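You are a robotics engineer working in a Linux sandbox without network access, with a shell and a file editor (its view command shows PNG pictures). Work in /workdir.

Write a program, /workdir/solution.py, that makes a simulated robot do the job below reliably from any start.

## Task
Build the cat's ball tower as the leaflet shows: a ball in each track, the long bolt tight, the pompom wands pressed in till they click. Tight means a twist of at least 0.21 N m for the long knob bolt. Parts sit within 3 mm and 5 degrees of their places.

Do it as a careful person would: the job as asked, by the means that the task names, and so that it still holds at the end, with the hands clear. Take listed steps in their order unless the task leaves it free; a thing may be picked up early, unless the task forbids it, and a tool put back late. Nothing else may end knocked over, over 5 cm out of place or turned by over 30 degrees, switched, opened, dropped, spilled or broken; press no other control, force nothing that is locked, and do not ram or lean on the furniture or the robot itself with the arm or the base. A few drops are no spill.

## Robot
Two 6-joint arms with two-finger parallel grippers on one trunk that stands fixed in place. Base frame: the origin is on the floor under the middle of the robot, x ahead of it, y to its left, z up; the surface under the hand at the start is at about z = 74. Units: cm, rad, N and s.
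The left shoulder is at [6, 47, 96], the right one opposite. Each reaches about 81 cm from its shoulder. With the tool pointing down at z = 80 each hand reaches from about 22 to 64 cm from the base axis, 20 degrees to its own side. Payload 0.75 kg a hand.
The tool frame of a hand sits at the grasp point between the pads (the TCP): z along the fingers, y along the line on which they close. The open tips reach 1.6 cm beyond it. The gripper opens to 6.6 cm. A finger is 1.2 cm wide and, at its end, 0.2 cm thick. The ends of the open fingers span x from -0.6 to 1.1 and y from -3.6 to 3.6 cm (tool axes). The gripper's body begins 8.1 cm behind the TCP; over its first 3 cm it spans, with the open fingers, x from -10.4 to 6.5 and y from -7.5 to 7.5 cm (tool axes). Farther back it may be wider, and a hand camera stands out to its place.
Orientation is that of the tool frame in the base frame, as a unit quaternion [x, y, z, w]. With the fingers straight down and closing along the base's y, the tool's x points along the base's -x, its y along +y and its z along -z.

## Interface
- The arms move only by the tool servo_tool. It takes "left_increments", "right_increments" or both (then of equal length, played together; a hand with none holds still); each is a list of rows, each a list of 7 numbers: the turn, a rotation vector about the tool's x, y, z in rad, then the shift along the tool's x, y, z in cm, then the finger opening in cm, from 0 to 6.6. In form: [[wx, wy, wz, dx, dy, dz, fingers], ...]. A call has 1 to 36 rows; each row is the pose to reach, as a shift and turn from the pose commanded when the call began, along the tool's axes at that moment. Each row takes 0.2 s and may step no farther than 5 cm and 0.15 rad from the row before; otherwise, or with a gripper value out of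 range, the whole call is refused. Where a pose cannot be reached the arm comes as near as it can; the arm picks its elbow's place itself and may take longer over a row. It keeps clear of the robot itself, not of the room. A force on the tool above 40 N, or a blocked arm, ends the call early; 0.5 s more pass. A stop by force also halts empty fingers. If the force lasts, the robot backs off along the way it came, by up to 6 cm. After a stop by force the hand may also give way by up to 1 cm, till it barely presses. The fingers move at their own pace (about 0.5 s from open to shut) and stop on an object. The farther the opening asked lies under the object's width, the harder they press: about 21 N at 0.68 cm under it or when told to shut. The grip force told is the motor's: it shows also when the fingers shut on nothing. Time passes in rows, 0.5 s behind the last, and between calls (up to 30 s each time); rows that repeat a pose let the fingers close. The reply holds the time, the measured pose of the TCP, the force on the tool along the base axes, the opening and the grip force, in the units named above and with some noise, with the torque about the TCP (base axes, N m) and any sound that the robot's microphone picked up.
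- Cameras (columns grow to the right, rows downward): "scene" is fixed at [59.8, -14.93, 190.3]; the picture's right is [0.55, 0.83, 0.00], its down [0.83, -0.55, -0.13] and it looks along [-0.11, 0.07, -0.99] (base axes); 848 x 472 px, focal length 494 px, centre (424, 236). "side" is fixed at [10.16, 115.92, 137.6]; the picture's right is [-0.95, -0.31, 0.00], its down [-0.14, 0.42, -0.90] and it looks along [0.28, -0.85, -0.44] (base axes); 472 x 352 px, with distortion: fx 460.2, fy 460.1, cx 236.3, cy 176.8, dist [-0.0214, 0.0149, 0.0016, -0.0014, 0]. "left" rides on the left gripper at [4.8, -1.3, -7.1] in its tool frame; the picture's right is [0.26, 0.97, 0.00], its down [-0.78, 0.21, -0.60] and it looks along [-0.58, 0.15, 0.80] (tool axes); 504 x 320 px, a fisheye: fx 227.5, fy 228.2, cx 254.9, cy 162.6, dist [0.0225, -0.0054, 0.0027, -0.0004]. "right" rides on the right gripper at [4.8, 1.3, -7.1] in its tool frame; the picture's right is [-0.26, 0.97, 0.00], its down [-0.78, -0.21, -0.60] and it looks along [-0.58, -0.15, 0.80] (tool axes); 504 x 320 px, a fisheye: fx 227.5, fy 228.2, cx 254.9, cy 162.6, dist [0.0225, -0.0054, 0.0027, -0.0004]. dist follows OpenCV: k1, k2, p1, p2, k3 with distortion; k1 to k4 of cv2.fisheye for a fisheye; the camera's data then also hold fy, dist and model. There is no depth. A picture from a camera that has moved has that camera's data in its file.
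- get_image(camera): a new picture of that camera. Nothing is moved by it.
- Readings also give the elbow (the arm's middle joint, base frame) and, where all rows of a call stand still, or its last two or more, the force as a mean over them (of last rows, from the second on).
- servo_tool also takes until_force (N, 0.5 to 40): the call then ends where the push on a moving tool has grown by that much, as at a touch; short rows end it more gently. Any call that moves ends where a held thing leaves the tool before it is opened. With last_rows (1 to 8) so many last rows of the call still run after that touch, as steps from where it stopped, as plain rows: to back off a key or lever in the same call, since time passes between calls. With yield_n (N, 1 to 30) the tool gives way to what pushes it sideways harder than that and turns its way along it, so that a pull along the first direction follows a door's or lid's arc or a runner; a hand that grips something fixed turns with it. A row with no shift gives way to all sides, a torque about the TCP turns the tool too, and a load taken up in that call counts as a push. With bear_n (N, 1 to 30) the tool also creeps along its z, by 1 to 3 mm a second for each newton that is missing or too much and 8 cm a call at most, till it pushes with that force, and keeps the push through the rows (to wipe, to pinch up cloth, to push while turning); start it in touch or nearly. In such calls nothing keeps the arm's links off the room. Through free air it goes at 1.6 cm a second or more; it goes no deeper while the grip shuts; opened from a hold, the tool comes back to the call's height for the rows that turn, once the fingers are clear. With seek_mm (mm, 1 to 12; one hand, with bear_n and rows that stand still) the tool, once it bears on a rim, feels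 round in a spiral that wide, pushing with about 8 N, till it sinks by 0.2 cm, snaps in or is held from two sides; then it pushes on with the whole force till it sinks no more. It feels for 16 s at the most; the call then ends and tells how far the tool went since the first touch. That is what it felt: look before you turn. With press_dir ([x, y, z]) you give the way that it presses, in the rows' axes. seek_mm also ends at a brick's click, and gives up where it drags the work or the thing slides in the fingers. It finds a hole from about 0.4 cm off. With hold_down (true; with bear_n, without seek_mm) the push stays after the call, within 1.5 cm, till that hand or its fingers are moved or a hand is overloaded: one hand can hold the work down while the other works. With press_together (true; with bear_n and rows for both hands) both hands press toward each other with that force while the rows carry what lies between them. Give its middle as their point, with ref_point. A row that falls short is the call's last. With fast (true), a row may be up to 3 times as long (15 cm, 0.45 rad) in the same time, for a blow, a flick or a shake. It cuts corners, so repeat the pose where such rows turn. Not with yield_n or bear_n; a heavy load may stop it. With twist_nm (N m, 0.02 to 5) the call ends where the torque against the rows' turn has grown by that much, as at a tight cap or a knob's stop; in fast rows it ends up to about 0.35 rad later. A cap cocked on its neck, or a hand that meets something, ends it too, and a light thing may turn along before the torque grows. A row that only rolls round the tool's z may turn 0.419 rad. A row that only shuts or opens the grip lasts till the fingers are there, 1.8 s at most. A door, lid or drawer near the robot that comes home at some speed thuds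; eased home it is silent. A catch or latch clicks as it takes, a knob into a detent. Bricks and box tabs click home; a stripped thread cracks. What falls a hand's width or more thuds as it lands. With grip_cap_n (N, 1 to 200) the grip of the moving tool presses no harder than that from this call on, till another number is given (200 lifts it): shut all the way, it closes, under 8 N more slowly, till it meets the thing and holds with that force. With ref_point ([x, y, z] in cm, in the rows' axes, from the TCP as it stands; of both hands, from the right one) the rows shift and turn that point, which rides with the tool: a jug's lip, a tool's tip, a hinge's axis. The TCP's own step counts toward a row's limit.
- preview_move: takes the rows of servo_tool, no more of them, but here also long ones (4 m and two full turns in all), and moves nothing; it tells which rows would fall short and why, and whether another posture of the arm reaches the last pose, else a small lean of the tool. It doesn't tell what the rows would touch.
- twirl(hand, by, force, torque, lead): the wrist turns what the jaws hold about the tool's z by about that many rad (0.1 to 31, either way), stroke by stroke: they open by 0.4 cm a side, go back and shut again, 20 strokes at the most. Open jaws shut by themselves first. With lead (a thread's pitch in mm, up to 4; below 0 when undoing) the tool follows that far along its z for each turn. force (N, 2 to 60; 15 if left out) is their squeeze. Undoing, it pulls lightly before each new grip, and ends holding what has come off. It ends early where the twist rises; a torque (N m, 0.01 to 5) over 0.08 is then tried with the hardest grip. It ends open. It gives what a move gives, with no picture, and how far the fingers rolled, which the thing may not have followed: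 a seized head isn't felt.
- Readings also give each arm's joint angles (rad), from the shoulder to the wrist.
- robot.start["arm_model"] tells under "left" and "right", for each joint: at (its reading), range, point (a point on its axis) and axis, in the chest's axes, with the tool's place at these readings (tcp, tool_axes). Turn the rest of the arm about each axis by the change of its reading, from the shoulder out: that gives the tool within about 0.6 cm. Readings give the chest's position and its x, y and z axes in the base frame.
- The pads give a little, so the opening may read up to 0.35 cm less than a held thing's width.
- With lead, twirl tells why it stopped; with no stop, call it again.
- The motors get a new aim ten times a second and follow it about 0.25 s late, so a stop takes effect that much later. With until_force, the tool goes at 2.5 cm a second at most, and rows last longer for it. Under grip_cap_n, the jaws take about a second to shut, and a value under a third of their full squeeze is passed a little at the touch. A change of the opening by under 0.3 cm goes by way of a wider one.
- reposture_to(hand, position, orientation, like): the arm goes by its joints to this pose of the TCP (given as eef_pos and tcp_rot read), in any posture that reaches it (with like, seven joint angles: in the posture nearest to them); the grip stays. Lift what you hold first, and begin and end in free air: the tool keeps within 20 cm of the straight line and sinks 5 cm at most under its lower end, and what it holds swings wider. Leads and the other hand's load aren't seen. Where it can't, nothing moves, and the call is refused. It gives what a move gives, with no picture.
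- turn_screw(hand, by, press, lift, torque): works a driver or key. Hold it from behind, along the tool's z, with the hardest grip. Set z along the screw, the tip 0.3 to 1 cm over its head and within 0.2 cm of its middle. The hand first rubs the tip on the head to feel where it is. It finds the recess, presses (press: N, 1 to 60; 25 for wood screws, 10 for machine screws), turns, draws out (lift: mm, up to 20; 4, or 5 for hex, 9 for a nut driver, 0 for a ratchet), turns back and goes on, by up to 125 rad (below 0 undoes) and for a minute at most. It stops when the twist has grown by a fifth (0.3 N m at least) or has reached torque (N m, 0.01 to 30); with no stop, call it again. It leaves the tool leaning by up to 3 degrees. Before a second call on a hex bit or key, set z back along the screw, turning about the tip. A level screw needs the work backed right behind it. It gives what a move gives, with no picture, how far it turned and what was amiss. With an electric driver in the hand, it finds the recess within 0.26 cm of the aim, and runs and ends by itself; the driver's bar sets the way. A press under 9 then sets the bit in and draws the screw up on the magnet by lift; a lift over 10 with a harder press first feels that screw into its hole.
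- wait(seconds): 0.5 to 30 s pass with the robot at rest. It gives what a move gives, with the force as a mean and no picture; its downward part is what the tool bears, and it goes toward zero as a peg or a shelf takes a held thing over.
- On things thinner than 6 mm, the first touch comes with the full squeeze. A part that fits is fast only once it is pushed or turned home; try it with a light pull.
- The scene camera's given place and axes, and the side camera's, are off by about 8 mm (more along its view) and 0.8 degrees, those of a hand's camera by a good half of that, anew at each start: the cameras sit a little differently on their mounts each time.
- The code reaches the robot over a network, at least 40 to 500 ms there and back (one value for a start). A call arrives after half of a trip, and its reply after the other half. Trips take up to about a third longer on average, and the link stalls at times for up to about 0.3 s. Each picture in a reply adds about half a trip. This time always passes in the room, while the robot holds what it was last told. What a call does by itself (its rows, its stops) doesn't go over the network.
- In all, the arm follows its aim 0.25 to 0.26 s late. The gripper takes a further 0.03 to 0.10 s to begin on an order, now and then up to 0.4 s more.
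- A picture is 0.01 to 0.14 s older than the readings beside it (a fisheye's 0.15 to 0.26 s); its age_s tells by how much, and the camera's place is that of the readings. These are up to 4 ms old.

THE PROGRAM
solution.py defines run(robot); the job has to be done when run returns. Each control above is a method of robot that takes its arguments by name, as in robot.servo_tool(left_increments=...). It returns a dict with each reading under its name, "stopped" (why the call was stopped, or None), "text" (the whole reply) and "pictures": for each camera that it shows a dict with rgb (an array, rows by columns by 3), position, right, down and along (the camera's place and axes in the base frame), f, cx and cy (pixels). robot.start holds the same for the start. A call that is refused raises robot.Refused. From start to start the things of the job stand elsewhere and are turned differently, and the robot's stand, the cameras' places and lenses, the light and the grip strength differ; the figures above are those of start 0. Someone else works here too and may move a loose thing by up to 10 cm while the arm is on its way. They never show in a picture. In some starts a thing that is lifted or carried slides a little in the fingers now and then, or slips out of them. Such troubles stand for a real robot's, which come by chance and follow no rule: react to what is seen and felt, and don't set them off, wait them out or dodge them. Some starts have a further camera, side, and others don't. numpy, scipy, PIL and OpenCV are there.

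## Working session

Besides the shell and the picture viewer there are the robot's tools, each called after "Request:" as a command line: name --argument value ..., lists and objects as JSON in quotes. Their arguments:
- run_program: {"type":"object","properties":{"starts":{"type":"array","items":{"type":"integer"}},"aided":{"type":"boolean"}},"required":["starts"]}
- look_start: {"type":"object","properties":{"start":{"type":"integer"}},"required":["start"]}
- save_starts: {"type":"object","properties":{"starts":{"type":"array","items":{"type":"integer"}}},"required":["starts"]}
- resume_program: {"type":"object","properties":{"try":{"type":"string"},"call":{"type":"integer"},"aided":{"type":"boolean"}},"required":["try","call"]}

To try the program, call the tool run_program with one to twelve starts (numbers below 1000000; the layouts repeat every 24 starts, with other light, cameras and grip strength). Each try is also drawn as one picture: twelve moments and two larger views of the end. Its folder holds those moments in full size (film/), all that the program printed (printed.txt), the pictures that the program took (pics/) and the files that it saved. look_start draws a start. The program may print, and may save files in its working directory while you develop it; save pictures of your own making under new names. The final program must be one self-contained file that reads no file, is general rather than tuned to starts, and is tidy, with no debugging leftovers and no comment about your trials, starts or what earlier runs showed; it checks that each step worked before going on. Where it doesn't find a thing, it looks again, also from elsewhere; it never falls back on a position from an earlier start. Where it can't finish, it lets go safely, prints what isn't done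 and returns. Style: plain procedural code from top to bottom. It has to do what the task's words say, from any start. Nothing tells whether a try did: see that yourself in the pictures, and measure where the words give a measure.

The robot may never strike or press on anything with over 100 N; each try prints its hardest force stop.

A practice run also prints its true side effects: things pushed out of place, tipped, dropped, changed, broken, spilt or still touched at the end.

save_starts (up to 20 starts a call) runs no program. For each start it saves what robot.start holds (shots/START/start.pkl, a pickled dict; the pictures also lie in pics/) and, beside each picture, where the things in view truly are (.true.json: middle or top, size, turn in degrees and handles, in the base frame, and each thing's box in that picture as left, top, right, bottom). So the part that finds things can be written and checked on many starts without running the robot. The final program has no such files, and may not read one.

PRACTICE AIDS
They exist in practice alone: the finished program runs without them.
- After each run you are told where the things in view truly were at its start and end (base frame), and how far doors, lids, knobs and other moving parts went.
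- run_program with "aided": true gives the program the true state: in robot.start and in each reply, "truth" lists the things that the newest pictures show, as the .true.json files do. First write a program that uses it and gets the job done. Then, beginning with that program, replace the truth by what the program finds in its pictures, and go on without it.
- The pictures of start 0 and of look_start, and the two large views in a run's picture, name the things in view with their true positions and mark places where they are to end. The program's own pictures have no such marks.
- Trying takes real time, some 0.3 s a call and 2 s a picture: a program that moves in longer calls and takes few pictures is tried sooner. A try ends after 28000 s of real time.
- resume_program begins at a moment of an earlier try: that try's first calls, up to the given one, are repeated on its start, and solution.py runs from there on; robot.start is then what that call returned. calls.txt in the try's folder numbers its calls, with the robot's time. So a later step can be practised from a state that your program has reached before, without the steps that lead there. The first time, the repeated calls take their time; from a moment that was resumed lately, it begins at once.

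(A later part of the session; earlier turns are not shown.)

View /workdir/v/a.png

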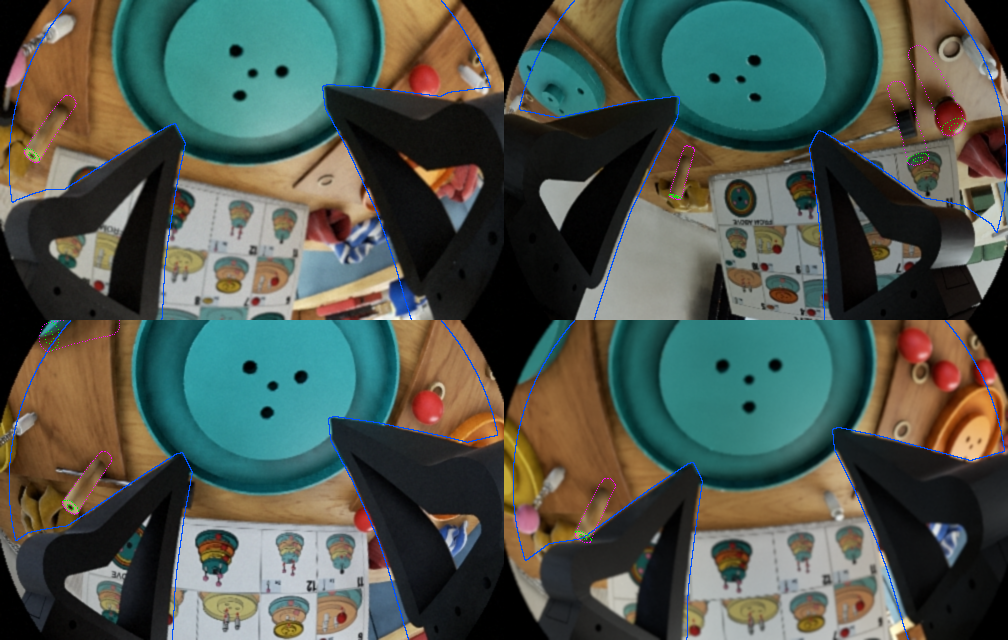

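```bash
cd /workdir && ls && wc -l src/* tools/* && cat src/a_head.py src/b_arm.py
```

```text
pics
runs
shots
solution.py
src
start0
tools
v
   130 src/a_head.py
   273 src/b_arm.py
   415 src/c_vision.py
   123 src/d_find.py
   256 src/e_plan.py
   241 src/f_map.py
   235 src/g_hand.py
   357 src/h_fit.py
    68 src/k_main.py
    60 src/x0.py
    83 src/x1.py
    90 src/x2.py
    75 src/x3.py
    19 src/x4.py
    18 src/x5.py
    42 src/x6.py
    79 src/y_dev.py
     1 tools/build.sh
    41 tools/dev.py
     9 tools/ed.py
   109 tools/fake.py
    73 tools/g1.py
    42 tools/g2.py
    44 tools/g3.py
    25 tools/g4.py
    35 tools/g5.py
    24 tools/kin.py
    16 tools/mont.py
    24 tools/ortho.py
     2 tools/par.sh
    18 tools/show.py
    18 tools/t_find.py
    20 tools/t_plan.py
     1 tools/tr.sh
    14 tools/truth.py
  3080 total
"""Builds the cat's ball tower.

Lengths are in cm, angles in rad unless named in degrees, and poses are 4 x 4 matrices in the base frame.
"""
import cv2
import numpy as np
from scipy import ndimage
from scipy.optimize import nnls
from scipy.spatial.distance import cdist
from scipy.spatial.transform import Rotation

HANDS = ("left", "right")
UP = np.array([0.0, 0.0, 1.0])
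DEG = np.pi / 180
TABLE = 74.0
BOARD = 74.9
GROUND = (TABLE + BOARD) / 2

# Every thing is a stack of cylinders (radius, bottom, top) about its own z.
SHAPES = {
    "base": [(11.8, -2.8, 0.0)],
    "wide": [(10.0, -2.0, 0.0)],
    "narrow": [(8.6, -2.0, 0.0)],
    "roof": [(7.0, -2.2, 0.0), (1.5, 0.0, 1.4)],
    "post": [(0.51, -2.35, -1.45), (0.81, -1.45, 1.45), (0.51, 1.45, 2.35)],
    "ball": [(1.1, -1.8, 1.8), (1.8, -1.1, 1.1)],
    "bolt": [(0.3, -18.7, -0.8), (1.5, -0.8, 0.8)],
    "wand": [(0.5, -2.0, -1.2), (0.75, -1.2, 1.2), (0.35, 1.2, 4.7), (1.2, 4.7, 7.2)],
    "knob": [(1.5, -0.8, 0.8)],
    "tower": [(10.0, 0.0, 5.0), (8.6, 5.0, 10.0), (3.2, 10.0, 14.0)],
    "tube": [(0.9, -8.0, 0.0)],
    "leaflet": [(26.0, -2.0, 0.0)],
}
DISCS = ("base", "wide", "narrow", "roof")
COUNTS = {"base": 1, "wide": 1, "narrow": 1, "roof": 1, "ball": 3, "wand": 3, "bolt": 1, "post": 9}
WIDTHS = {"wide": 0.4, "narrow": 0.4, "roof": 3.0, "ball": 3.6, "wand": 1.5, "bolt": 0.6, "post": 1.6}
HUB = {"base": 7.2, "wide": 5.4, "narrow": 4.0}
GROOVE, RIM, BEVEL = 1.5, 0.4, 0.08
PIN = 0.9
POST_RING = 2.4
WAND_RING = 5.0
BALL = 1.8
POMPOM, POMPOM_HEIGHT = 1.25, 5.95


# ---------------------------------------------------------------- geometry

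def unit(v):
    v = np.asarray(v, float)
    return v / np.maximum(np.linalg.norm(v, axis=-1, keepdims=True), 1e-12)


def length(v):
    return np.linalg.norm(v, axis=-1)


def wrap(angle, period=2 * np.pi):
    return (angle + period / 2) % period - period / 2


def bearing(v):
    return np.arctan2(v[1], v[0])


def level(angle):
    angle = np.asarray(angle, float)
    return np.stack([np.cos(angle), np.sin(angle), 0 * angle], -1)


def rot_x(a):
    c, s = np.cos(a), np.sin(a)
    return np.array([[1, 0, 0], [0, c, -s], [0, s, c]])


def rot_y(a):
    c, s = np.cos(a), np.sin(a)
    return np.array([[c, 0, s], [0, 1, 0], [-s, 0, c]])


def rot_z(a):
    c, s = np.cos(a), np.sin(a)
    return np.array([[c, -s, 0], [s, c, 0], [0, 0, 1]])


def rot(vector):
    return cv2.Rodrigues(np.array(vector, float))[0]


def rotvec(R):
    return Rotation.from_matrix(R[:3, :3]).as_rotvec()


def swing(a, b):
    """The shortest turn that takes direction a to direction b."""
    axis = np.cross(a, b)
    return rot(unit(axis) * np.arctan2(length(axis), np.dot(a, b)))


def pose(position=(0, 0, 0), R=None):
    T = np.eye(4)
    T[:3, 3] = position
    if R is not None:
        T[:3, :3] = R
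    return T


def inverse(T):
    return pose(-T[:3, :3].T @ T[:3, 3], T[:3, :3].T)


def apply(T, points):
    return np.asarray(points, float) @ T[:3, :3].T + T[:3, 3]


def shifted(T, shift):
    return pose(T[:3, 3] + shift, T[:3, :3])


def raised(T, height):
    return shifted(T, height * UP)


def nudged(T, step):
    return pose(T[:3, 3] + step[:3], rot(step[3:]) @ T[:3, :3])


def step_to(A, B):
    return np.r_[B[:3, 3] - A[:3, 3], rotvec(B[:3, :3] @ A[:3, :3].T)]


# ---------------------------------------------------------------- arms

UPPER_ARM, FOREARM, HAND_LENGTH, SHOULDER_ZERO = 30.594, 30.0, 19.98, 1.375
LOWEST = np.array([-2.25, -1.15, 0.3, -2.55, 0.08, -3.02])
HIGHEST = np.array([2.25, 1.218, 2.75, 2.55, 2.17, 3.02])
RESERVE = np.array([0.09, 0.003, 0.08, 0.09, 0.05, 0.09])
SOFTNESS = np.array([4.0, 4.0, 5.0, 10.0, 8.0, 10.0]) / 1000
PINCH = np.array([0.25, 0.0, 1.1])
# Cross-sections of a finger: z, least x, greatest x, inner y, outer y.
FINGER = np.array([(1.6, -0.25, 0.75, 0.0, 0.2), (-0.5, -1.0, 1.2, 0.2, 1.1), (-2.8, -1.83, 1.66, 0.43, 2.1),
                   (-3.7, -2.15, 1.9, 0.5, 2.4), (-4.6, -2.5, 2.7, 0.55, 2.6), (-5.6, -2.8, 3.05, 0.6, 2.7),
                   (-6.4, -2.8, 3.0, 0.6, 2.8), (-8.0, -2.8, 2.7, 0.6, 3.2)])
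# Spheres (x, y, z, radius) round the rest of the hand.
PALM = np.array([(0, y, -9.8, 2.5) for y in (-5.3, -2.7, 0, 2.7, 5.3)]
                + [(5.4, y, -8.1, 1.4) for y in (-1.3, 1.3)] + [(-8.8, y, -11.9, 3.0) for y in (-0.7, 0.7)]
                + [(-0.5, 0, -12, 3.7), (0, 0, -16, 3.5), (0, 0, -20, 4.0)])
# An arm's tilt turns its tool's orientation as read into the one it really has; all poses here are the real ones.
ARMS = {hand: {"tilt": np.eye(3)} for hand in HANDS}


class Trouble(Exception):
    """A step did not work out."""


def other(hand):
    return "left" if hand == "right" else "right"


def tool_pose(hand, q):
    waist = rot_z(q[0])
    forearm = waist @ rot_y(q[1] + q[2] - np.pi / 2)
    R = forearm @ rot_x(q[3]) @ rot_y(q[4]) @ rot_x(q[5]) @ rot_y(np.pi / 2)
    upper = waist @ rot_y(q[1] - SHOULDER_ZERO)
    reach = UPPER_ARM * upper[:, 0] + FOREARM * forearm[:, 0] + HAND_LENGTH * R[:, 2]
    return pose(ARMS[hand]["shoulder"] + reach, ARMS[hand]["tilt"] @ R)


def joints(hand, T):
    """Joint angles for one pose or many; beyond its reach the arm is stretched."""
    R = ARMS[hand]["tilt"].T @ T[..., :3, :3]
    wrist = T[..., :3, 3] - HAND_LENGTH * R[..., 2] - ARMS[hand]["shoulder"]
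    waist = np.arctan2(wrist[..., 1], wrist[..., 0])
    rise = np.arcsin(wrist[..., 2] / length(wrist))
    d = np.clip(length(wrist), 5, 60.45)
    above = np.arccos((UPPER_ARM ** 2 + d * d - FOREARM ** 2) / (2 * UPPER_ARM * d))
    dip = np.arccos((FOREARM ** 2 + d * d - UPPER_ARM ** 2) / (2 * FOREARM * d)) - rise
    out = level(waist)
    x = out * np.cos(dip)[..., None] - UP * np.sin(dip)[..., None]
    z = out * np.sin(dip)[..., None] + UP * np.cos(dip)[..., None]
    W = np.stack([x, level(waist + np.pi / 2), z], -2) @ R
    shoulder = SHOULDER_ZERO - rise - above
    return np.stack([waist, shoulder, np.pi / 2 - shoulder + dip, np.arctan2(W[..., 1, 2], -W[..., 2, 2]),
                     np.arccos(np.clip(W[..., 0, 2], -1, 1)), np.arctan2(W[..., 0, 1], -W[..., 0, 0])], -1)


def slack(hand, T):
    """The least angle by which the joints stay inside their working range; below zero out of reach."""
    q = joints(hand, T)
    return (np.minimum(q - LOWEST, HIGHEST - q) - RESERVE).min(-1)


def strain(hand, T):
    """A cost for joints near their limits and for a wrist that is nearly straight; infinite out of reach."""
    margin, bend = slack(hand, T), joints(hand, T)[..., 4]
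    return np.where(margin > 0, 80 * np.maximum(0.3 - margin, 0) ** 2 + 30 * np.maximum(0.62 - bend, 0) ** 2, np.inf)


def jacobian_at(hand, q):
    T = tool_pose(hand, q)
    return np.array([step_to(T, tool_pose(hand, q + d)) for d in np.eye(6) * 1e-4]).T / 1e-4


def friction(hand, q):
    """By how much each joint's command has to lead it: the middle and the half width of the band in which it sticks."""
    out = max(length((apply(tool_pose(hand, q), [0, 0, -14]) - ARMS[hand]["shoulder"])[:2]) - 31, -8)
    return (np.array([0, -0.65 * out, 1, 0, -2, 0]) / 1000, np.array([3.5, 15 + 0.32 * out, 6, 3, 4, 3]) / 1000)


def take_readings(reply):
    for hand, arm in ARMS.items():
        arm["tool"] = pose(reply[hand + "_eef_pos"], arm["tilt"] @ Rotation.from_quat(reply[hand + "_tcp_rot"]).as_matrix())
        arm["gap"] = reply[hand + "_finger_gap"]
        arm["force"] = np.array(reply[hand + "_contact_force"])
        arm["torque"] = np.array(reply[hand + "_wrist_torque"])
    return reply


def set_up_arms(robot):
    take_readings(robot.start)
    for hand, arm in ARMS.items():
        shoulder = np.add(robot.start["arm_model"][hand]["point"][1], robot.start["chest position"])
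        arm.update(shoulder=shoulder, command=arm["tool"], opening=6.6, drift=np.zeros(6), play=np.zeros(6), trust=0.5, load=None)
        arm["eye"] = camera(robot.start["pictures"][hand])
        arm["eye"]["T"] = arm["mount"] = find_mount(arm["eye"], hand, arm["gap"])
        cover_fingers(arm["eye"], np.eye(4), 6.6)


def forget_command(hand):
    """After a call that ends by itself the command lies near the tool; the next free move tells the rest."""
    ARMS[hand].update(command=ARMS[hand]["tool"], trust=0.0)


def row(hand, T):
    arm = ARMS[hand]
    step, axes = step_to(arm["command"], T), arm["command"][:3, :3].T
    return [float(value) for value in (*axes @ step[3:], *axes @ arm["tilt"] @ step[:3], arm["opening"])]


def send(robot, hand, commands, **options):
    """Plays commanded poses, one a row. Gives the last reply, with the texts of all its calls."""
    arm = ARMS[hand]
    rows = [arm["command"]]
    for T in commands:
        start, step = rows[-1], step_to(rows[-1], T)
        count = int(max(length(step[:3]) / 4.9, length(step[3:]) / 0.147)) + 1
        rows += [nudged(start, step * (k + 1) / count) for k in range(count)]
    text = ""
    for first in range(1, len(rows), 36):
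        part = rows[first:first + 36]
        reply = take_readings(robot.servo_tool(**{hand + "_increments": [row(hand, T) for T in part]}, **options))
        text += reply["text"]
        arm["command"] = part[-1]
        if reply["stopped"]:
            forget_command(hand)
            break
    if arm["load"] and arm["gap"] < 0.4 * WIDTHS[arm["load"]["kind"]] - 0.06:
        arm["load"]["state"], arm["load"] = "loose", None
        raise Trouble("a part slipped out of the fingers")
    if reply["stopped"] and not options:
        raise Trouble("the arm was stopped on its way")
    return dict(reply, text=text)


def follow(robot, hand, path, push=None, rest=1, free=True, **options):
    """Takes the joints along a path, one entry a row, leading each by its friction and by a wanted push (N)."""
    arm = ARMS[hand]
    start = joints(hand, arm["tool"])
    middle, band = friction(hand, start)
    state = np.clip((joints(hand, arm["command"]) - start - arm["drift"] - middle) / band, -1, 1)
    path = np.array([start] + list(path))
    commands = []
    for k in range(1, len(path)):
        state = np.clip(state + (path[min(k + 1, len(path) - 1)] - path[k - 1]) / 0.001, -1, 1)
        middle, band = friction(hand, path[k])
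        q = path[k] + middle + band * state + arm["drift"]
        if push is not None:
            q = q + SOFTNESS * (jacobian_at(hand, path[k])[:3].T @ push[k - 1]) / 100
        commands.append(tool_pose(hand, np.clip(q, LOWEST, HIGHEST)))
    arm["play"] = state
    reply = send(robot, hand, commands + commands[-1:] * rest, **options)
    if free and not reply["stopped"]:
        miss = np.clip(path[-1] - joints(hand, arm["tool"]), -0.04, 0.04)
        arm["drift"] = np.clip(arm["drift"] + (1 - arm["trust"]) * miss * (np.abs(state) > 0.9), -0.06, 0.06)
        arm["trust"] = 0.5
    return reply


def paced(hand, path, speed):
    """Picks rows from a finely divided joint path so that the tool starts and stops gently."""
    poses = [tool_pose(hand, q) for q in path]
    steps = np.array([step_to(a, b) for a, b in zip(poses, poses[1:])])
    cost = np.max([length(steps[:, :3]), length(steps[:, 3:]) * 32, np.abs(np.diff(path, axis=0)).max(1) * 26], 0)
    along = np.r_[0, np.cumsum(cost + 1e-6)]
    count = 1
    while True:
        k = np.arange(count)
        strides = np.minimum(speed * np.minimum(0.3 + 0.5 * k, 0.15 + 0.35 * k[::-1]), speed)
        if strides.sum() >= along[-1]:
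            break
        count += 1
    marks = np.cumsum(strides) * along[-1] / strides.sum()
    return np.array([np.interp(marks, along, joint) for joint in np.transpose(path)]).T


def line(A, B, count):
    step = step_to(A, B)
    return np.array([nudged(A, step * share) for share in np.linspace(0, 1, count)])


def glide(robot, hand, goal, speed=2.5, **options):
    """A straight move; speed in cm a row."""
    return follow(robot, hand, paced(hand, joints(hand, line(ARMS[hand]["tool"], goal, 16)), speed), **options)


def miss_at(hand, goal, point):
    """The shift and turn that a point riding with the tool still has to make."""
    return step_to(ARMS[hand]["tool"] @ pose(point), goal @ pose(point))


def inch(robot, hand, miss, point):
    """One small step, made mostly by the joints that need not turn back for it."""
    arm = ARMS[hand]
    q = joints(hand, arm["tool"])
    jacobian = jacobian_at(hand, q)
    jacobian[:3] += np.cross(jacobian[3:].T, arm["tool"][:3, :3] @ point).T
    weight = np.array([30, 30, 12, 45, 45, 60])
    reluctance = np.array([150, 60, 100, 40, 40, 20]) + np.array([225, 900, 150, 60, 60, 30]) * [1 - arm["play"], 1 + arm["play"]]
    system = np.vstack([np.hstack([jacobian, -jacobian]) * weight[:, None], np.diag(reluctance.ravel())])
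    step = np.subtract(*nnls(system, np.r_[miss * weight, np.zeros(12)])[0].reshape(2, 6))
    play = np.where(np.abs(step) > 0.0006, np.sign(step), arm["play"])
    step = np.clip(step, -0.03, 0.03) + 0.6 * friction(hand, q)[1] * (play - arm["play"])
    arm["play"] = play
    send(robot, hand, [tool_pose(hand, np.clip(joints(hand, arm["command"]) + step, LOWEST, HIGHEST))])


def trim(robot, hand, goal, point=PINCH, within=0.1):
    for _ in range(4):
        miss = miss_at(hand, goal, point)
        note("trim", miss * [1, 1, 1, 57, 57, 57])  # dev
        if length(miss * [1, 1, 0.6, 0, 0, 2]) < within:
            break
        inch(robot, hand, miss, point)


def settle(robot, hand, goal, point=PINCH, within=0.1, speed=1.5):
    """A straight move that ends exactly."""
    for _ in range(2):
        glide(robot, hand, goal, speed)
        if length(miss_at(hand, goal, point)[:3]) < 0.5:
            break
    trim(robot, hand, goal, point, within)


def adjust(robot, hand, goal, point=PINCH, within=0.12):
    """Like settle, but by small steps alone where the tool is nearly there."""
    far = length(miss_at(hand, goal, point) * [1, 1, 1, 12, 12, 12]) > 0.6
    (settle if far else trim)(robot, hand, goal, point, within)


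def fingers(robot, hand, opening, **options):
    ARMS[hand]["opening"] = float(np.clip(opening, 0, 6.6))
    return send(robot, hand, [ARMS[hand]["command"]] * 2, **options)


def aim(heading, lean=0.0):
    """The tool pointing down with its camera facing the heading, the fingers swung that way by lean."""
    return rot_z(heading) @ rot_y(-lean) @ np.diag([-1.0, 1.0, -1.0])


def hand_spheres(gap):
    """Spheres (x, y, z, radius) in the tool's frame that stand for a hand; its fingers are bare points."""
    heights = np.array([1.6, 1.1, 0.5, -0.2, -1.0, -1.9, -2.8, -3.7, -4.6, -5.6, -6.8])
    x0, x1, y0, y1 = (np.interp(-heights, -FINGER[:, 0], column) for column in FINGER.T[1:])
    points = [np.stack([x, side * (gap / 2 + y), heights, 0 * x], 1)
              for side in (-1, 1) for x in (x0, (x0 + x1) / 2, x1) for y in (y0, y1)]
    return np.vstack(points + [PALM])


def placed(T, spheres):
    """Spheres that ride on one pose or many, in the base frame."""
    centres = spheres[:, :3] @ np.swapaxes(T[..., :3, :3], -1, -2) + T[..., None, :3, 3]
    return np.concatenate([centres, np.broadcast_to(spheres[:, 3:], centres.shape[:-1] + (1,))], -1)


def link_spheres(hand, T):
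    q = joints(hand, T)
    shoulder, wrist = ARMS[hand]["shoulder"], T[..., None, :3, 3] - HAND_LENGTH * T[..., None, :3, 2]
    rise = SHOULDER_ZERO - q[..., 1:2]
    elbow = (shoulder + UPPER_ARM * (level(q[..., 0]) * np.cos(rise) + UP * np.sin(rise)))[..., None, :]
    shares = np.linspace(0, 1, 7)[:-1, None]
    centres = np.concatenate([shoulder + (elbow - shoulder) * shares, elbow + (wrist - elbow) * shares], -2)
    return np.concatenate([centres, np.full(centres.shape[:-1] + (1,), 4.3)], -1)


def pinching(point, R):
    """The tool's pose with this orientation and the middle of its finger ends on this point."""
    return pose(np.asarray(point, float) - R @ PINCH, R)


def drawn_back(T, distance):
    return T @ pose(-distance * UP)
```

```bash
cd /workdir && cat src/c_vision.py
```

```text
# ---------------------------------------------------------------- cameras

def project(cam, points):
    x, y, z = np.moveaxis((np.asarray(points, float) - cam["T"][:3, 3]) @ cam["T"][:3, :3], -1, 0)
    if cam["model"] == "fisheye":
        r = np.maximum(np.hypot(x, y), 1e-9)
        t = np.arctan2(r, z)
        k, s = cam["dist"], np.minimum(t * t, 3.0)
        scale = t * (1 + s * (k[0] + s * (k[1] + s * (k[2] + s * k[3])))) / r
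        a, b = x * scale, y * scale
    else:
        a, b = x / np.maximum(z, 1e-3), y / np.maximum(z, 1e-3)
        if cam["model"] == "radial":
            k1, k2, p1, p2, k3 = cam["dist"]
            s = a * a + b * b
            g = 1 + s * (k1 + s * (k2 + s * k3))
            a, b = a * g + 2 * p1 * a * b + p2 * (s + 2 * a * a), b * g + p1 * (s + 2 * b * b) + 2 * p2 * a * b
    K = cam["K"]
    return np.stack([K[0, 0] * a + K[0, 2], K[1, 1] * b + K[1, 2]], -1)


def ray(cam, pixel):
    undistort = cv2.fisheye.undistortPoints if cam["model"] == "fisheye" else cv2.undistortPoints
    a, b = undistort(np.array([[pixel]], float), cam["K"], cam["dist"])[0, 0]
    return cam["T"][:3, :3] @ unit([a, b, 1.0])


def at_height(cam, pixel, z):
    eye, way = cam["T"][:3, 3], ray(cam, pixel)
    return eye + way * (z - eye[2]) / min(way[2], -1e-3)


def camera(picture):
    axes = np.array([picture["right"], picture["down"], picture["along"]], float).T
    K = np.array([[picture["f"], 0, picture["cx"]], [0, picture.get("fy", picture["f"]), picture["cy"]], [0, 0, 1]], float)
    rgb = np.asarray(picture["rgb"]).astype(np.float32)
    return {"T": pose(picture["position"], Rotation.from_matrix(axes).as_matrix()), "K": K,
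            "dist": np.array(picture.get("dist", np.zeros(5)), float), "model": picture.get("model"),
            "rgb": cv2.GaussianBlur(rgb, (0, 0), 0.6), "free": np.ones(rgb.shape[:2], np.float32), "cues": {}}


def sample(image, pixels):
    pixels = np.asarray(pixels, np.float32)
    flat = pixels.reshape(-1, pixels.shape[-2], 2)
    values = cv2.remap(image, flat[..., 0], flat[..., 1], cv2.INTER_LINEAR)
    return values.reshape(pixels.shape[:-1] + image.shape[2:])


def cue(cam, name):
    """A picture that is higher on one kind of surface than beside it, by about 1 or more."""
    if name not in cam["cues"]:
        r, g, b = np.moveaxis(cam["rgb"], -1, 0)
        total = r + g + b + 25
        if name == "teal":
            value = np.clip((g - r) / total, -0.1, 0.2) / 0.12
        elif name == "orange":
            value = np.maximum(1.5 * r - g - 0.5 * b - 1.5 * np.maximum(r + b - 2.5 * g, 0), 0) / total ** 0.5 / 1.6
        elif name == "yellow":
            value = (2 * g - b - r) / total / 0.1
        elif name == "red":
            value = (r - g) / total / 0.15
        elif name == "pink":
            value = np.minimum(r - g, 1.5 * (b - g) + 0.3 * (r - g)) / total / 0.1
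        elif name == "white":
            value = np.minimum(np.minimum(r, g), b) / (total + 40) / 0.07
        elif name == "steel":
            value = (cam["rgb"].min(2) + 10) / (cam["rgb"].max(2) + 30) / 0.2
        elif name == "dark":
            value = -np.log(cam["rgb"].max(2) + 40) / 0.45
        elif name == "bright":
            value = np.log(total) / 0.15
        else:
            value = 0 * total
        cam["cues"][name] = value.astype(np.float32)
    return cam["cues"][name]


# ---------------------------------------------------------------- outlines
# An outline is a list of edges (points, tangents, outward directions, cue, farthest search in cm).

COLOURS = {"base": "teal", "wide": "orange", "narrow": "yellow", "roof": "teal"}


def circle(centre, radius, count, cue_name, reach):
    out = level(np.arange(count) * 2 * np.pi / count)
    return np.asarray(centre) + radius * out, np.cross(UP, out), out, cue_name, reach


def sphere_edge(centre, radius, eye, cue_name):
    distance = length(eye - centre)
    toward = (eye - centre) / distance
    out = level(np.arange(32) * np.pi / 16) @ swing(UP, toward).T
    sine = min(radius / distance, 0.99)
    return centre + radius * (sine * toward + np.sqrt(1 - sine ** 2) * out), np.cross(toward, out), out, cue_name, radius


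def pierces(eye, points, cylinder, before=np.inf):
    """Which sight lines through the points meet the cylinder, up to so many times the point's distance."""
    radius, bottom, top = cylinder
    way = points - eye
    a = np.maximum((way[:, :2] ** 2).sum(1), 1e-12)
    b = way[:, :2] @ eye[:2]
    square = b * b - a * (eye[:2] @ eye[:2] - radius ** 2)
    root = np.sqrt(np.maximum(square, 0))
    rise = np.where(np.abs(way[:, 2]) < 1e-9, 1e-9, way[:, 2])
    ends = np.sort([(bottom - eye[2]) / rise, (top - eye[2]) / rise], 0)
    enter = np.maximum(np.maximum((-b - root) / a, ends[0]), 0)
    return (square > 0) & (enter < np.minimum(np.minimum((-b + root) / a, ends[1]), before))


def only(edge, keep):
    return edge[0][keep], edge[1][keep], edge[2][keep], edge[3], edge[4]


def cylinder_edges(cylinder, others, eye, cue_name):
    """One of a part's cylinders: its share of the part's contour, and its edges inside that contour."""
    radius, bottom, top = cylinder
    count = 96 if radius > 3 else 28
    out = level(np.arange(count) * 2 * np.pi / count)
    side_seen = out @ eye > radius
    pieces = []
    for z, sign in ((top, 1), (bottom, -1)):
        end_seen = sign * (eye[2] - z) > 0
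        rim = out[side_seen | end_seen]
        pieces.append((radius * rim + z * UP, np.cross(UP, rim), rim + sign * UP, (side_seen & end_seen)[side_seen | end_seen]))
    if length(eye[:2]) > radius:
        count = int(min(24, max(2, (top - bottom) / (0.6 if radius > 3 else 0.15))))
        heights = bottom + (top - bottom) * (np.arange(count)[:, None] + 0.5) / count
        for sign in (-1, 1):
            limb = np.tile(level(bearing(eye) + sign * np.arccos(radius / length(eye[:2]))), (count, 1))
            pieces.append((radius * limb + heights * UP, np.tile(UP, (count, 1)), limb, np.zeros(count, bool)))
    points, tangents, outward, inner = (np.concatenate(part) for part in zip(*pieces))
    seen = np.ones(len(points), bool)
    for other in others:
        if other is not cylinder:
            seen &= ~pierces(eye, points, other, 0.999)
            inner |= pierces(eye, points, other)
    return [only((points, tangents, outward, cue_name, min(radius, 1.5)), seen & ~inner),
            only((points, tangents, outward, "any", 0.12), seen & inner)]


def hole_places(kind):
    return level(np.arange(3) * 2 * np.pi / 3) * (-WAND_RING if kind == "roof" else POST_RING)


def outline(kind, eye, holes=()):
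    """The edges that a part shows to an eye, both in the part's own frame."""
    shape = SHAPES[kind]
    if kind == "ball":
        return [sphere_edge(np.zeros(3), BALL, eye, "red")]
    if kind == "post":
        return [edge for cylinder in shape for edge in cylinder_edges(cylinder, shape, eye, "white")]
    if kind == "wand":
        pompom = sphere_edge(POMPOM_HEIGHT * UP, POMPOM, eye, "pink")
        return [edge for cylinder in shape[:2] for edge in cylinder_edges(cylinder, shape, eye, "white")] + [pompom]
    if kind == "bolt":
        return [cylinder_edges(cylinder, shape, eye, name)[0] for cylinder, name in zip(shape, ("steel", "dark"))]
    radius, bottom, _ = shape[0]
    edges = cylinder_edges((radius, bottom + BEVEL, -BEVEL), shape[1:], eye, COLOURS[kind])[:1]
    if kind == "roof":
        radius, _, top = shape[1]
        edges += [circle(top * UP, radius, 28, "bright", 0.5), circle((top - 0.05) * UP, 0.38, 10, "dark", 0.4)]
    else:
        points, tangents, outward, *rest = circle(0 * UP, radius - RIM, 48, "bright", 0.2)
        edges += [circle(0 * UP, HUB[kind], 64, "bright", 0.8), circle(-0.05 * UP, 0.38, 10, "dark", 0.4),
                  (points, tangents, -outward, *rest)]
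    return edges + [circle(hole_places(kind)[i] - 0.05 * UP, 0.52, 12, "dark", 0.5) for i in holes]


def in_picture(cam, T, edge):
    """An edge's pixels, its outward normals there and the pixels per cm."""
    pixels = project(cam, apply(T, edge[0]))
    along = unit(project(cam, apply(T, edge[0] + 0.01 * edge[1])) - pixels)
    sight = edge[0] - apply(inverse(T), cam["T"][:3, 3])
    across = unit(np.cross(edge[1], sight))
    across *= np.sign((across * edge[2]).sum(1))[:, None]
    normals = np.stack([along[:, 1], -along[:, 0]], 1)
    scale = ((project(cam, apply(T, edge[0] + 0.01 * across)) - pixels) * normals).sum(1) / 0.01
    return pixels, normals * np.sign(scale)[:, None], np.abs(scale)


def edges_for(cam, T, model):
    return [edge for edge in model(apply(inverse(T), cam["T"][:3, 3])) if len(edge[0])]


def match(cam, T, model, shifts, width):
    """How well the outline sits on the picture, from -1 to 1, for each of these shifts of the part."""
    total, seen, count = 0.0, 0.0, 0
    for edge in edges_for(cam, T, model):
        if edge[3] == "any":
            continue
        if len(shifts) > 200:
            edge = only(edge, slice(None, None, 2))
        _, normals, scale = in_picture(cam, T, edge)
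        offset = normals * np.clip(scale * min(width, 0.6 * edge[4]), 1.3, 7)[:, None]
        pixels = project(cam, apply(T, edge[0]) + shifts[:, None])
        image = cue(cam, edge[3])
        free = (sample(cam["free"], pixels + offset) > 0.99) & (sample(cam["free"], pixels - offset) > 0.99)
        total = total + (free * np.clip(sample(image, pixels - offset) - sample(image, pixels + offset), -1, 1)).sum(1)
        seen = seen + free.sum(1)
        count += len(normals)
    return total / (seen + 0.1 * count + 1e-9)


def grid(span, step, heights=(0.0,)):
    line = np.arange(-round(span / step), round(span / step) + 1) * step
    return np.stack(np.meshgrid(line, line, heights), -1).reshape(-1, 3)


def search(cam, T, model, span, step, heights=(0.0,)):
    shifts = grid(span, step, heights)
    return shifted(T, shifts[match(cam, T, model, shifts, step).argmax()])


def edge_strength(cam, pixels, normals):
    """How steeply the colour changes along these normals, and how surely, from 0 to 1, an edge runs across them."""
    if "slopes" not in cam["cues"]:
        colour = cv2.GaussianBlur(cam["rgb"], (0, 0), 0.6) @ np.float32([[0.33, 1.2, 0.4], [0.33, -1.2, 0.4], [0.33, 0, -0.8]])
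        cam["cues"]["slopes"] = [cv2.Scharr(colour, cv2.CV_32F, *order, scale=1 / 32) for order in ((1, 0), (0, 1))]
    across, down = (sample(image, pixels) for image in cam["cues"]["slopes"])
    x, y = normals[..., :1], normals[..., 1:]
    steep = length(across * x + down * y)
    return steep, np.clip((1.2 * steep - 1.5 * length(down * x - across * y)) / (steep + 1.5), 0, 1)


def agreement(cam, T, model, shifts):
    """Like match, but only for exact hits, and whatever the colours on either side of the edges are."""
    total, seen = 0.0, 10.0
    for edge in edges_for(cam, T, model):
        pixels = project(cam, apply(T, edge[0]) + shifts[:, None])
        steep, straight = edge_strength(cam, pixels, in_picture(cam, T, edge)[1])
        free = sample(cam["free"], pixels) > 0.99
        total, seen = total + (free * straight * steep / (steep + 5)).sum(1), seen + free.sum(1)
    return total / seen


def find_edges(cam, T, model, reach, lenience):
    """For each outline point in view: the point, the pixel where its edge is, the normal and the edge's clearness.

    An edge that runs the right way but lacks the expected colours counts as much as the lenience says.
    """
    found = []
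    steps = np.arange(-reach - 1.5, reach + 1.51, 0.5)
    for edge in edges_for(cam, T, model):
        if edge[3] == "any" and not lenience:
            continue
        pixels, normals, scale = in_picture(cam, T, edge)
        line = pixels[:, None] + normals[:, None] * steps[:, None]
        inner, outer = line - 1.5 * normals[:, None], line + 1.5 * normals[:, None]
        free = (sample(cam["free"], inner) > 0.99) & (sample(cam["free"], outer) > 0.99)
        steep, straight = edge_strength(cam, line, normals[:, None])
        steep = ndimage.gaussian_filter1d(steep, 0.8, axis=1)
        image = cue(cam, edge[3])
        coloured = np.clip((sample(image, inner) - sample(image, outer)) * 2 - 0.3, 0, 1)
        clearness = straight * np.maximum(coloured, lenience) if lenience else coloured
        clearness = clearness * free * (steep == ndimage.maximum_filter1d(steep, 7, axis=1))
        clearness *= np.abs(steps) <= np.clip(scale * edge[4], 1.5, reach)[:, None]
        best = (clearness * (steep + 1) ** 0.2 * (1 - 0.35 * (steps / reach) ** 2))[:, 1:-1].argmax(1) + 1
        rows = np.arange(len(best))
        before, top, after = (steep[rows, best + k] for k in (-1, 0, 1))
        between_steps = np.clip(0.25 * (after - before) / np.maximum(2 * top - before - after, 1e-6), -0.25, 0.25)
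        hit = line[rows, best] + normals * between_steps[:, None]
        expected = np.full(len(rows), 0.5 if edge[3] == "any" else 1.0)
        found.append([part[free[:, len(steps) // 2]] for part in (edge[0], hit, normals, clearness[rows, best], expected)])
    return [np.concatenate(part) for part in zip(*found)]


def fit(cams, T, model, spread, prior=None, reaches=(8, 5, 3, 2), lenience=0.7):
    """Pulls a part's pose onto its edges in one picture or a list of them. Gives the pose and the share of edges met.

    The spread says how far the pose may stray from the prior: six deviations, or the inverse of their covariance.
    """
    cams = cams if isinstance(cams, list) else [cams]
    prior = T if prior is None else prior
    stiffness = np.diag(1 / np.asarray(spread, float) ** 2) if np.ndim(spread) == 1 else spread
    for reach in reaches:
        found = [find_edges(cam, T, model, reach, lenience) for cam in cams]
        if min(len(edges[0]) for edges in found) < 8:
            return T, 0.0
        for softness in (2.0, 1.3, 1.0, 1.0):
            system, pull, quality = stiffness, stiffness @ step_to(prior, T), 1.0
            for cam, (points, hits, normals, clearness, expected) in zip(cams, found):
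                world = apply(T, points)
                pixels = project(cam, world)
                miss = ((pixels - hits) * normals).sum(1)
                slope = ((project(cam, world + 0.01 * np.eye(3)[:, None]) - pixels) * normals).sum(2).T / 0.01
                jacobian = np.hstack([slope, np.cross(world - T[:3, 3], slope)])
                weight = clearness / (1 + (miss / ((0.4 + 0.25 * reach) * softness)) ** 2) ** 2 / (0.5 * reach) ** 2
                system, pull = system + jacobian.T @ (weight[:, None] * jacobian), pull + jacobian.T @ (weight * miss)
                met = np.minimum(clearness * (1 + lenience), 1) * (np.abs(miss) < 1.2)
                quality = min(quality, float(met.sum() / (expected.sum() + 3)))
            T = nudged(T, -np.linalg.solve(system, pull))
    return T, quality


def best_of(*fits):
    return max(fits, key=lambda pair: pair[1])


def turn_to_holes(cam, T, kind):
    """Turns a disc's pose about its axis, by 60 degrees at most, onto the holes in the picture."""
    angles = np.arange(-60, 60, 2) * DEG
    patch = np.vstack([0 * UP, 0.3 * level(np.arange(6) * np.pi / 3)])
    places = (hole_places(kind)[:, None] + patch).reshape(-1, 3)
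    pixels = project(cam, apply(T, np.array([places @ rot_z(a).T for a in angles])))
    dark, free = sample(cue(cam, "dark"), pixels), sample(cam["free"], pixels) > 0.99
    if not free.any():
        return T, 0.0
    score = ((dark - np.median(dark[free])) * free).mean(1)
    return T @ pose(R=rot_z(angles[score.argmax()])), float(score.max())


def fit_disc(cam, T, kind, span):
    """A bare disc's pose from a rough guess."""
    def rings(eye):
        return outline(kind, eye)

    spread = [3, 3, 1.5, 5 * DEG, 5 * DEG, 1]
    rough = search(cam, T, rings, span, 0.5, (-1.0, 0.0, 1.0))
    T, _ = fit(cam, rough, rings, spread, reaches=(10, 6, 4, 3))
    T, darkness = turn_to_holes(cam, T, kind)
    T, quality = fit(cam, T, lambda eye: outline(kind, eye, range(3)), spread, reaches=(4, 2, 2))
    return T, quality * (darkness > 0.25)


# ---------------------------------------------------------------- the fingers in the hand's camera

def nominal_mount(hand):
    side = 1 if hand == "right" else -1
    axes = np.array([[-0.2559 * side, 0.9667, 0], [-0.7756, -0.2053 * side, -0.5969], [-0.577, -0.1528 * side, 0.8023]])
    return pose([4.83, 1.29 * side, -7.07], Rotation.from_matrix(axes.T).as_matrix())


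def finger_edges(gap):
    corners = [((-2.16, 0.55, -3.76), (-0.25, 0.02, 1.6), (-1, -1, 0), 16),
               ((-0.25, 0.02, 1.6), (0.75, 0.02, 1.6), (0, -1, 1), 6),
               ((0.75, 0.2, 1.6), (1.64, 2.05, -2.76), (1, 1, 0), 12)]
    edges = []
    for side in (-1, 1):
        for start, end, outward, count in corners:
            mirror, way = np.array([1, side, 1]), np.subtract(end, start)
            points = start + way * np.linspace(0, 1, count + 2)[1:-1, None] + [0, gap / 2, 0]
            edges.append((points * mirror, np.tile(unit(way) * mirror, (count, 1)),
                          np.tile(outward * mirror, (count, 1)), "dark", 0.5))
    return edges


def find_mount(cam, hand, gap):
    """Where the camera really sits on the hand, from where it sees the fingers."""
    cam = dict(cam, T=nominal_mount(hand))
    edges = finger_edges(gap)
    T = search(cam, np.eye(4), lambda eye: edges, 1.5, 0.15, np.arange(-1.5, 1.81, 0.15))
    return inverse(fit(cam, T, lambda eye: edges, [1, 1, 1] + [0.3 * DEG] * 3)[0]) @ cam["T"]


def cover(cam, points, margin=2):
    """Marks as hidden what lies behind the convex hull of these points."""
    hull = cv2.convexHull(np.round(np.clip(project(cam, points), -3000, 3000)).astype(np.int32))
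    cv2.fillConvexPoly(cam["free"], hull, 0.0)
    if margin:
        cv2.polylines(cam["free"], [hull], True, 0.0, 2 * margin)


def cover_spheres(cam, spheres, margin):
    eye = cam["T"][:3, 3]
    for *centre, radius in spheres:
        if unit(centre - eye) @ cam["T"][:3, 2] > 0.2:
            cover(cam, sphere_edge(np.array(centre), radius + margin, eye, "")[0], 0)


def cover_part(cam, kind, T, margin=2):
    for radius, bottom, top in SHAPES[kind]:
        heights = np.linspace(bottom, top, 2 + int((top - bottom) / 3.5))
        rings = [apply(T, circle(z * UP, radius, 48, "", 0)[0]) for z in heights]
        for lower, upper in zip(rings, rings[1:]):
            cover(cam, np.vstack([lower, upper]), margin)


def cover_arm(cam, hand, margin):
    tool, gap = ARMS[hand]["tool"], ARMS[hand]["gap"]
    cover_spheres(cam, np.vstack([placed(tool, hand_spheres(gap)), link_spheres(hand, tool)]), margin)


def cover_fingers(cam, tool, gap):
    for side in (-1, 1):
        rings = [[(x, side * (gap / 2 + y), z) for x in np.linspace(x0, x1, 4) for y in np.linspace(y0, y1, 3)]
                 for z, x0, x1, y0, y1 in FINGER]
        for near, far in zip(rings, rings[1:]):
            cover(cam, apply(tool, near + far), 1)
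    rows, columns = np.indices(cam["free"].shape)
    cam["free"][np.hypot(columns - cam["K"][0, 2], rows - cam["K"][1, 2]) > 1.085 * cam["K"][0, 0]] = 0


def look(robot, hand):
    arm = ARMS[hand]
    cam = camera(robot.get_image(camera=hand)["pictures"][hand])
    arm["tool"] = pose(arm["tool"][:3, 3], arm["tilt"] @ (cam["T"] @ inverse(nominal_mount(hand)))[:3, :3])
    cam["T"] = arm["tool"] @ arm["mount"]
    cover_fingers(cam, arm["tool"], arm["gap"])
    keep_look(cam, hand)  # dev
    return cam


def level_hand(hand, cam, T):
    """Corrects a hand's tilt, and its picture's, by a disc in it that lies level. Gives that disc's corrected pose."""
    arm, turn = ARMS[hand], swing(T[:3, 2], UP)
    T = inverse(cam["T"]) @ T
    arm["tilt"] = turn @ arm["tilt"]
    for name in ("tool", "command"):
        arm[name] = pose(arm[name][:3, 3], turn @ arm[name][:3, :3])
    cam["T"] = arm["tool"] @ arm["mount"]
    note("  tilt", hand, rotvec(arm["tilt"]) / DEG)  # dev
    return cam["T"] @ T
```

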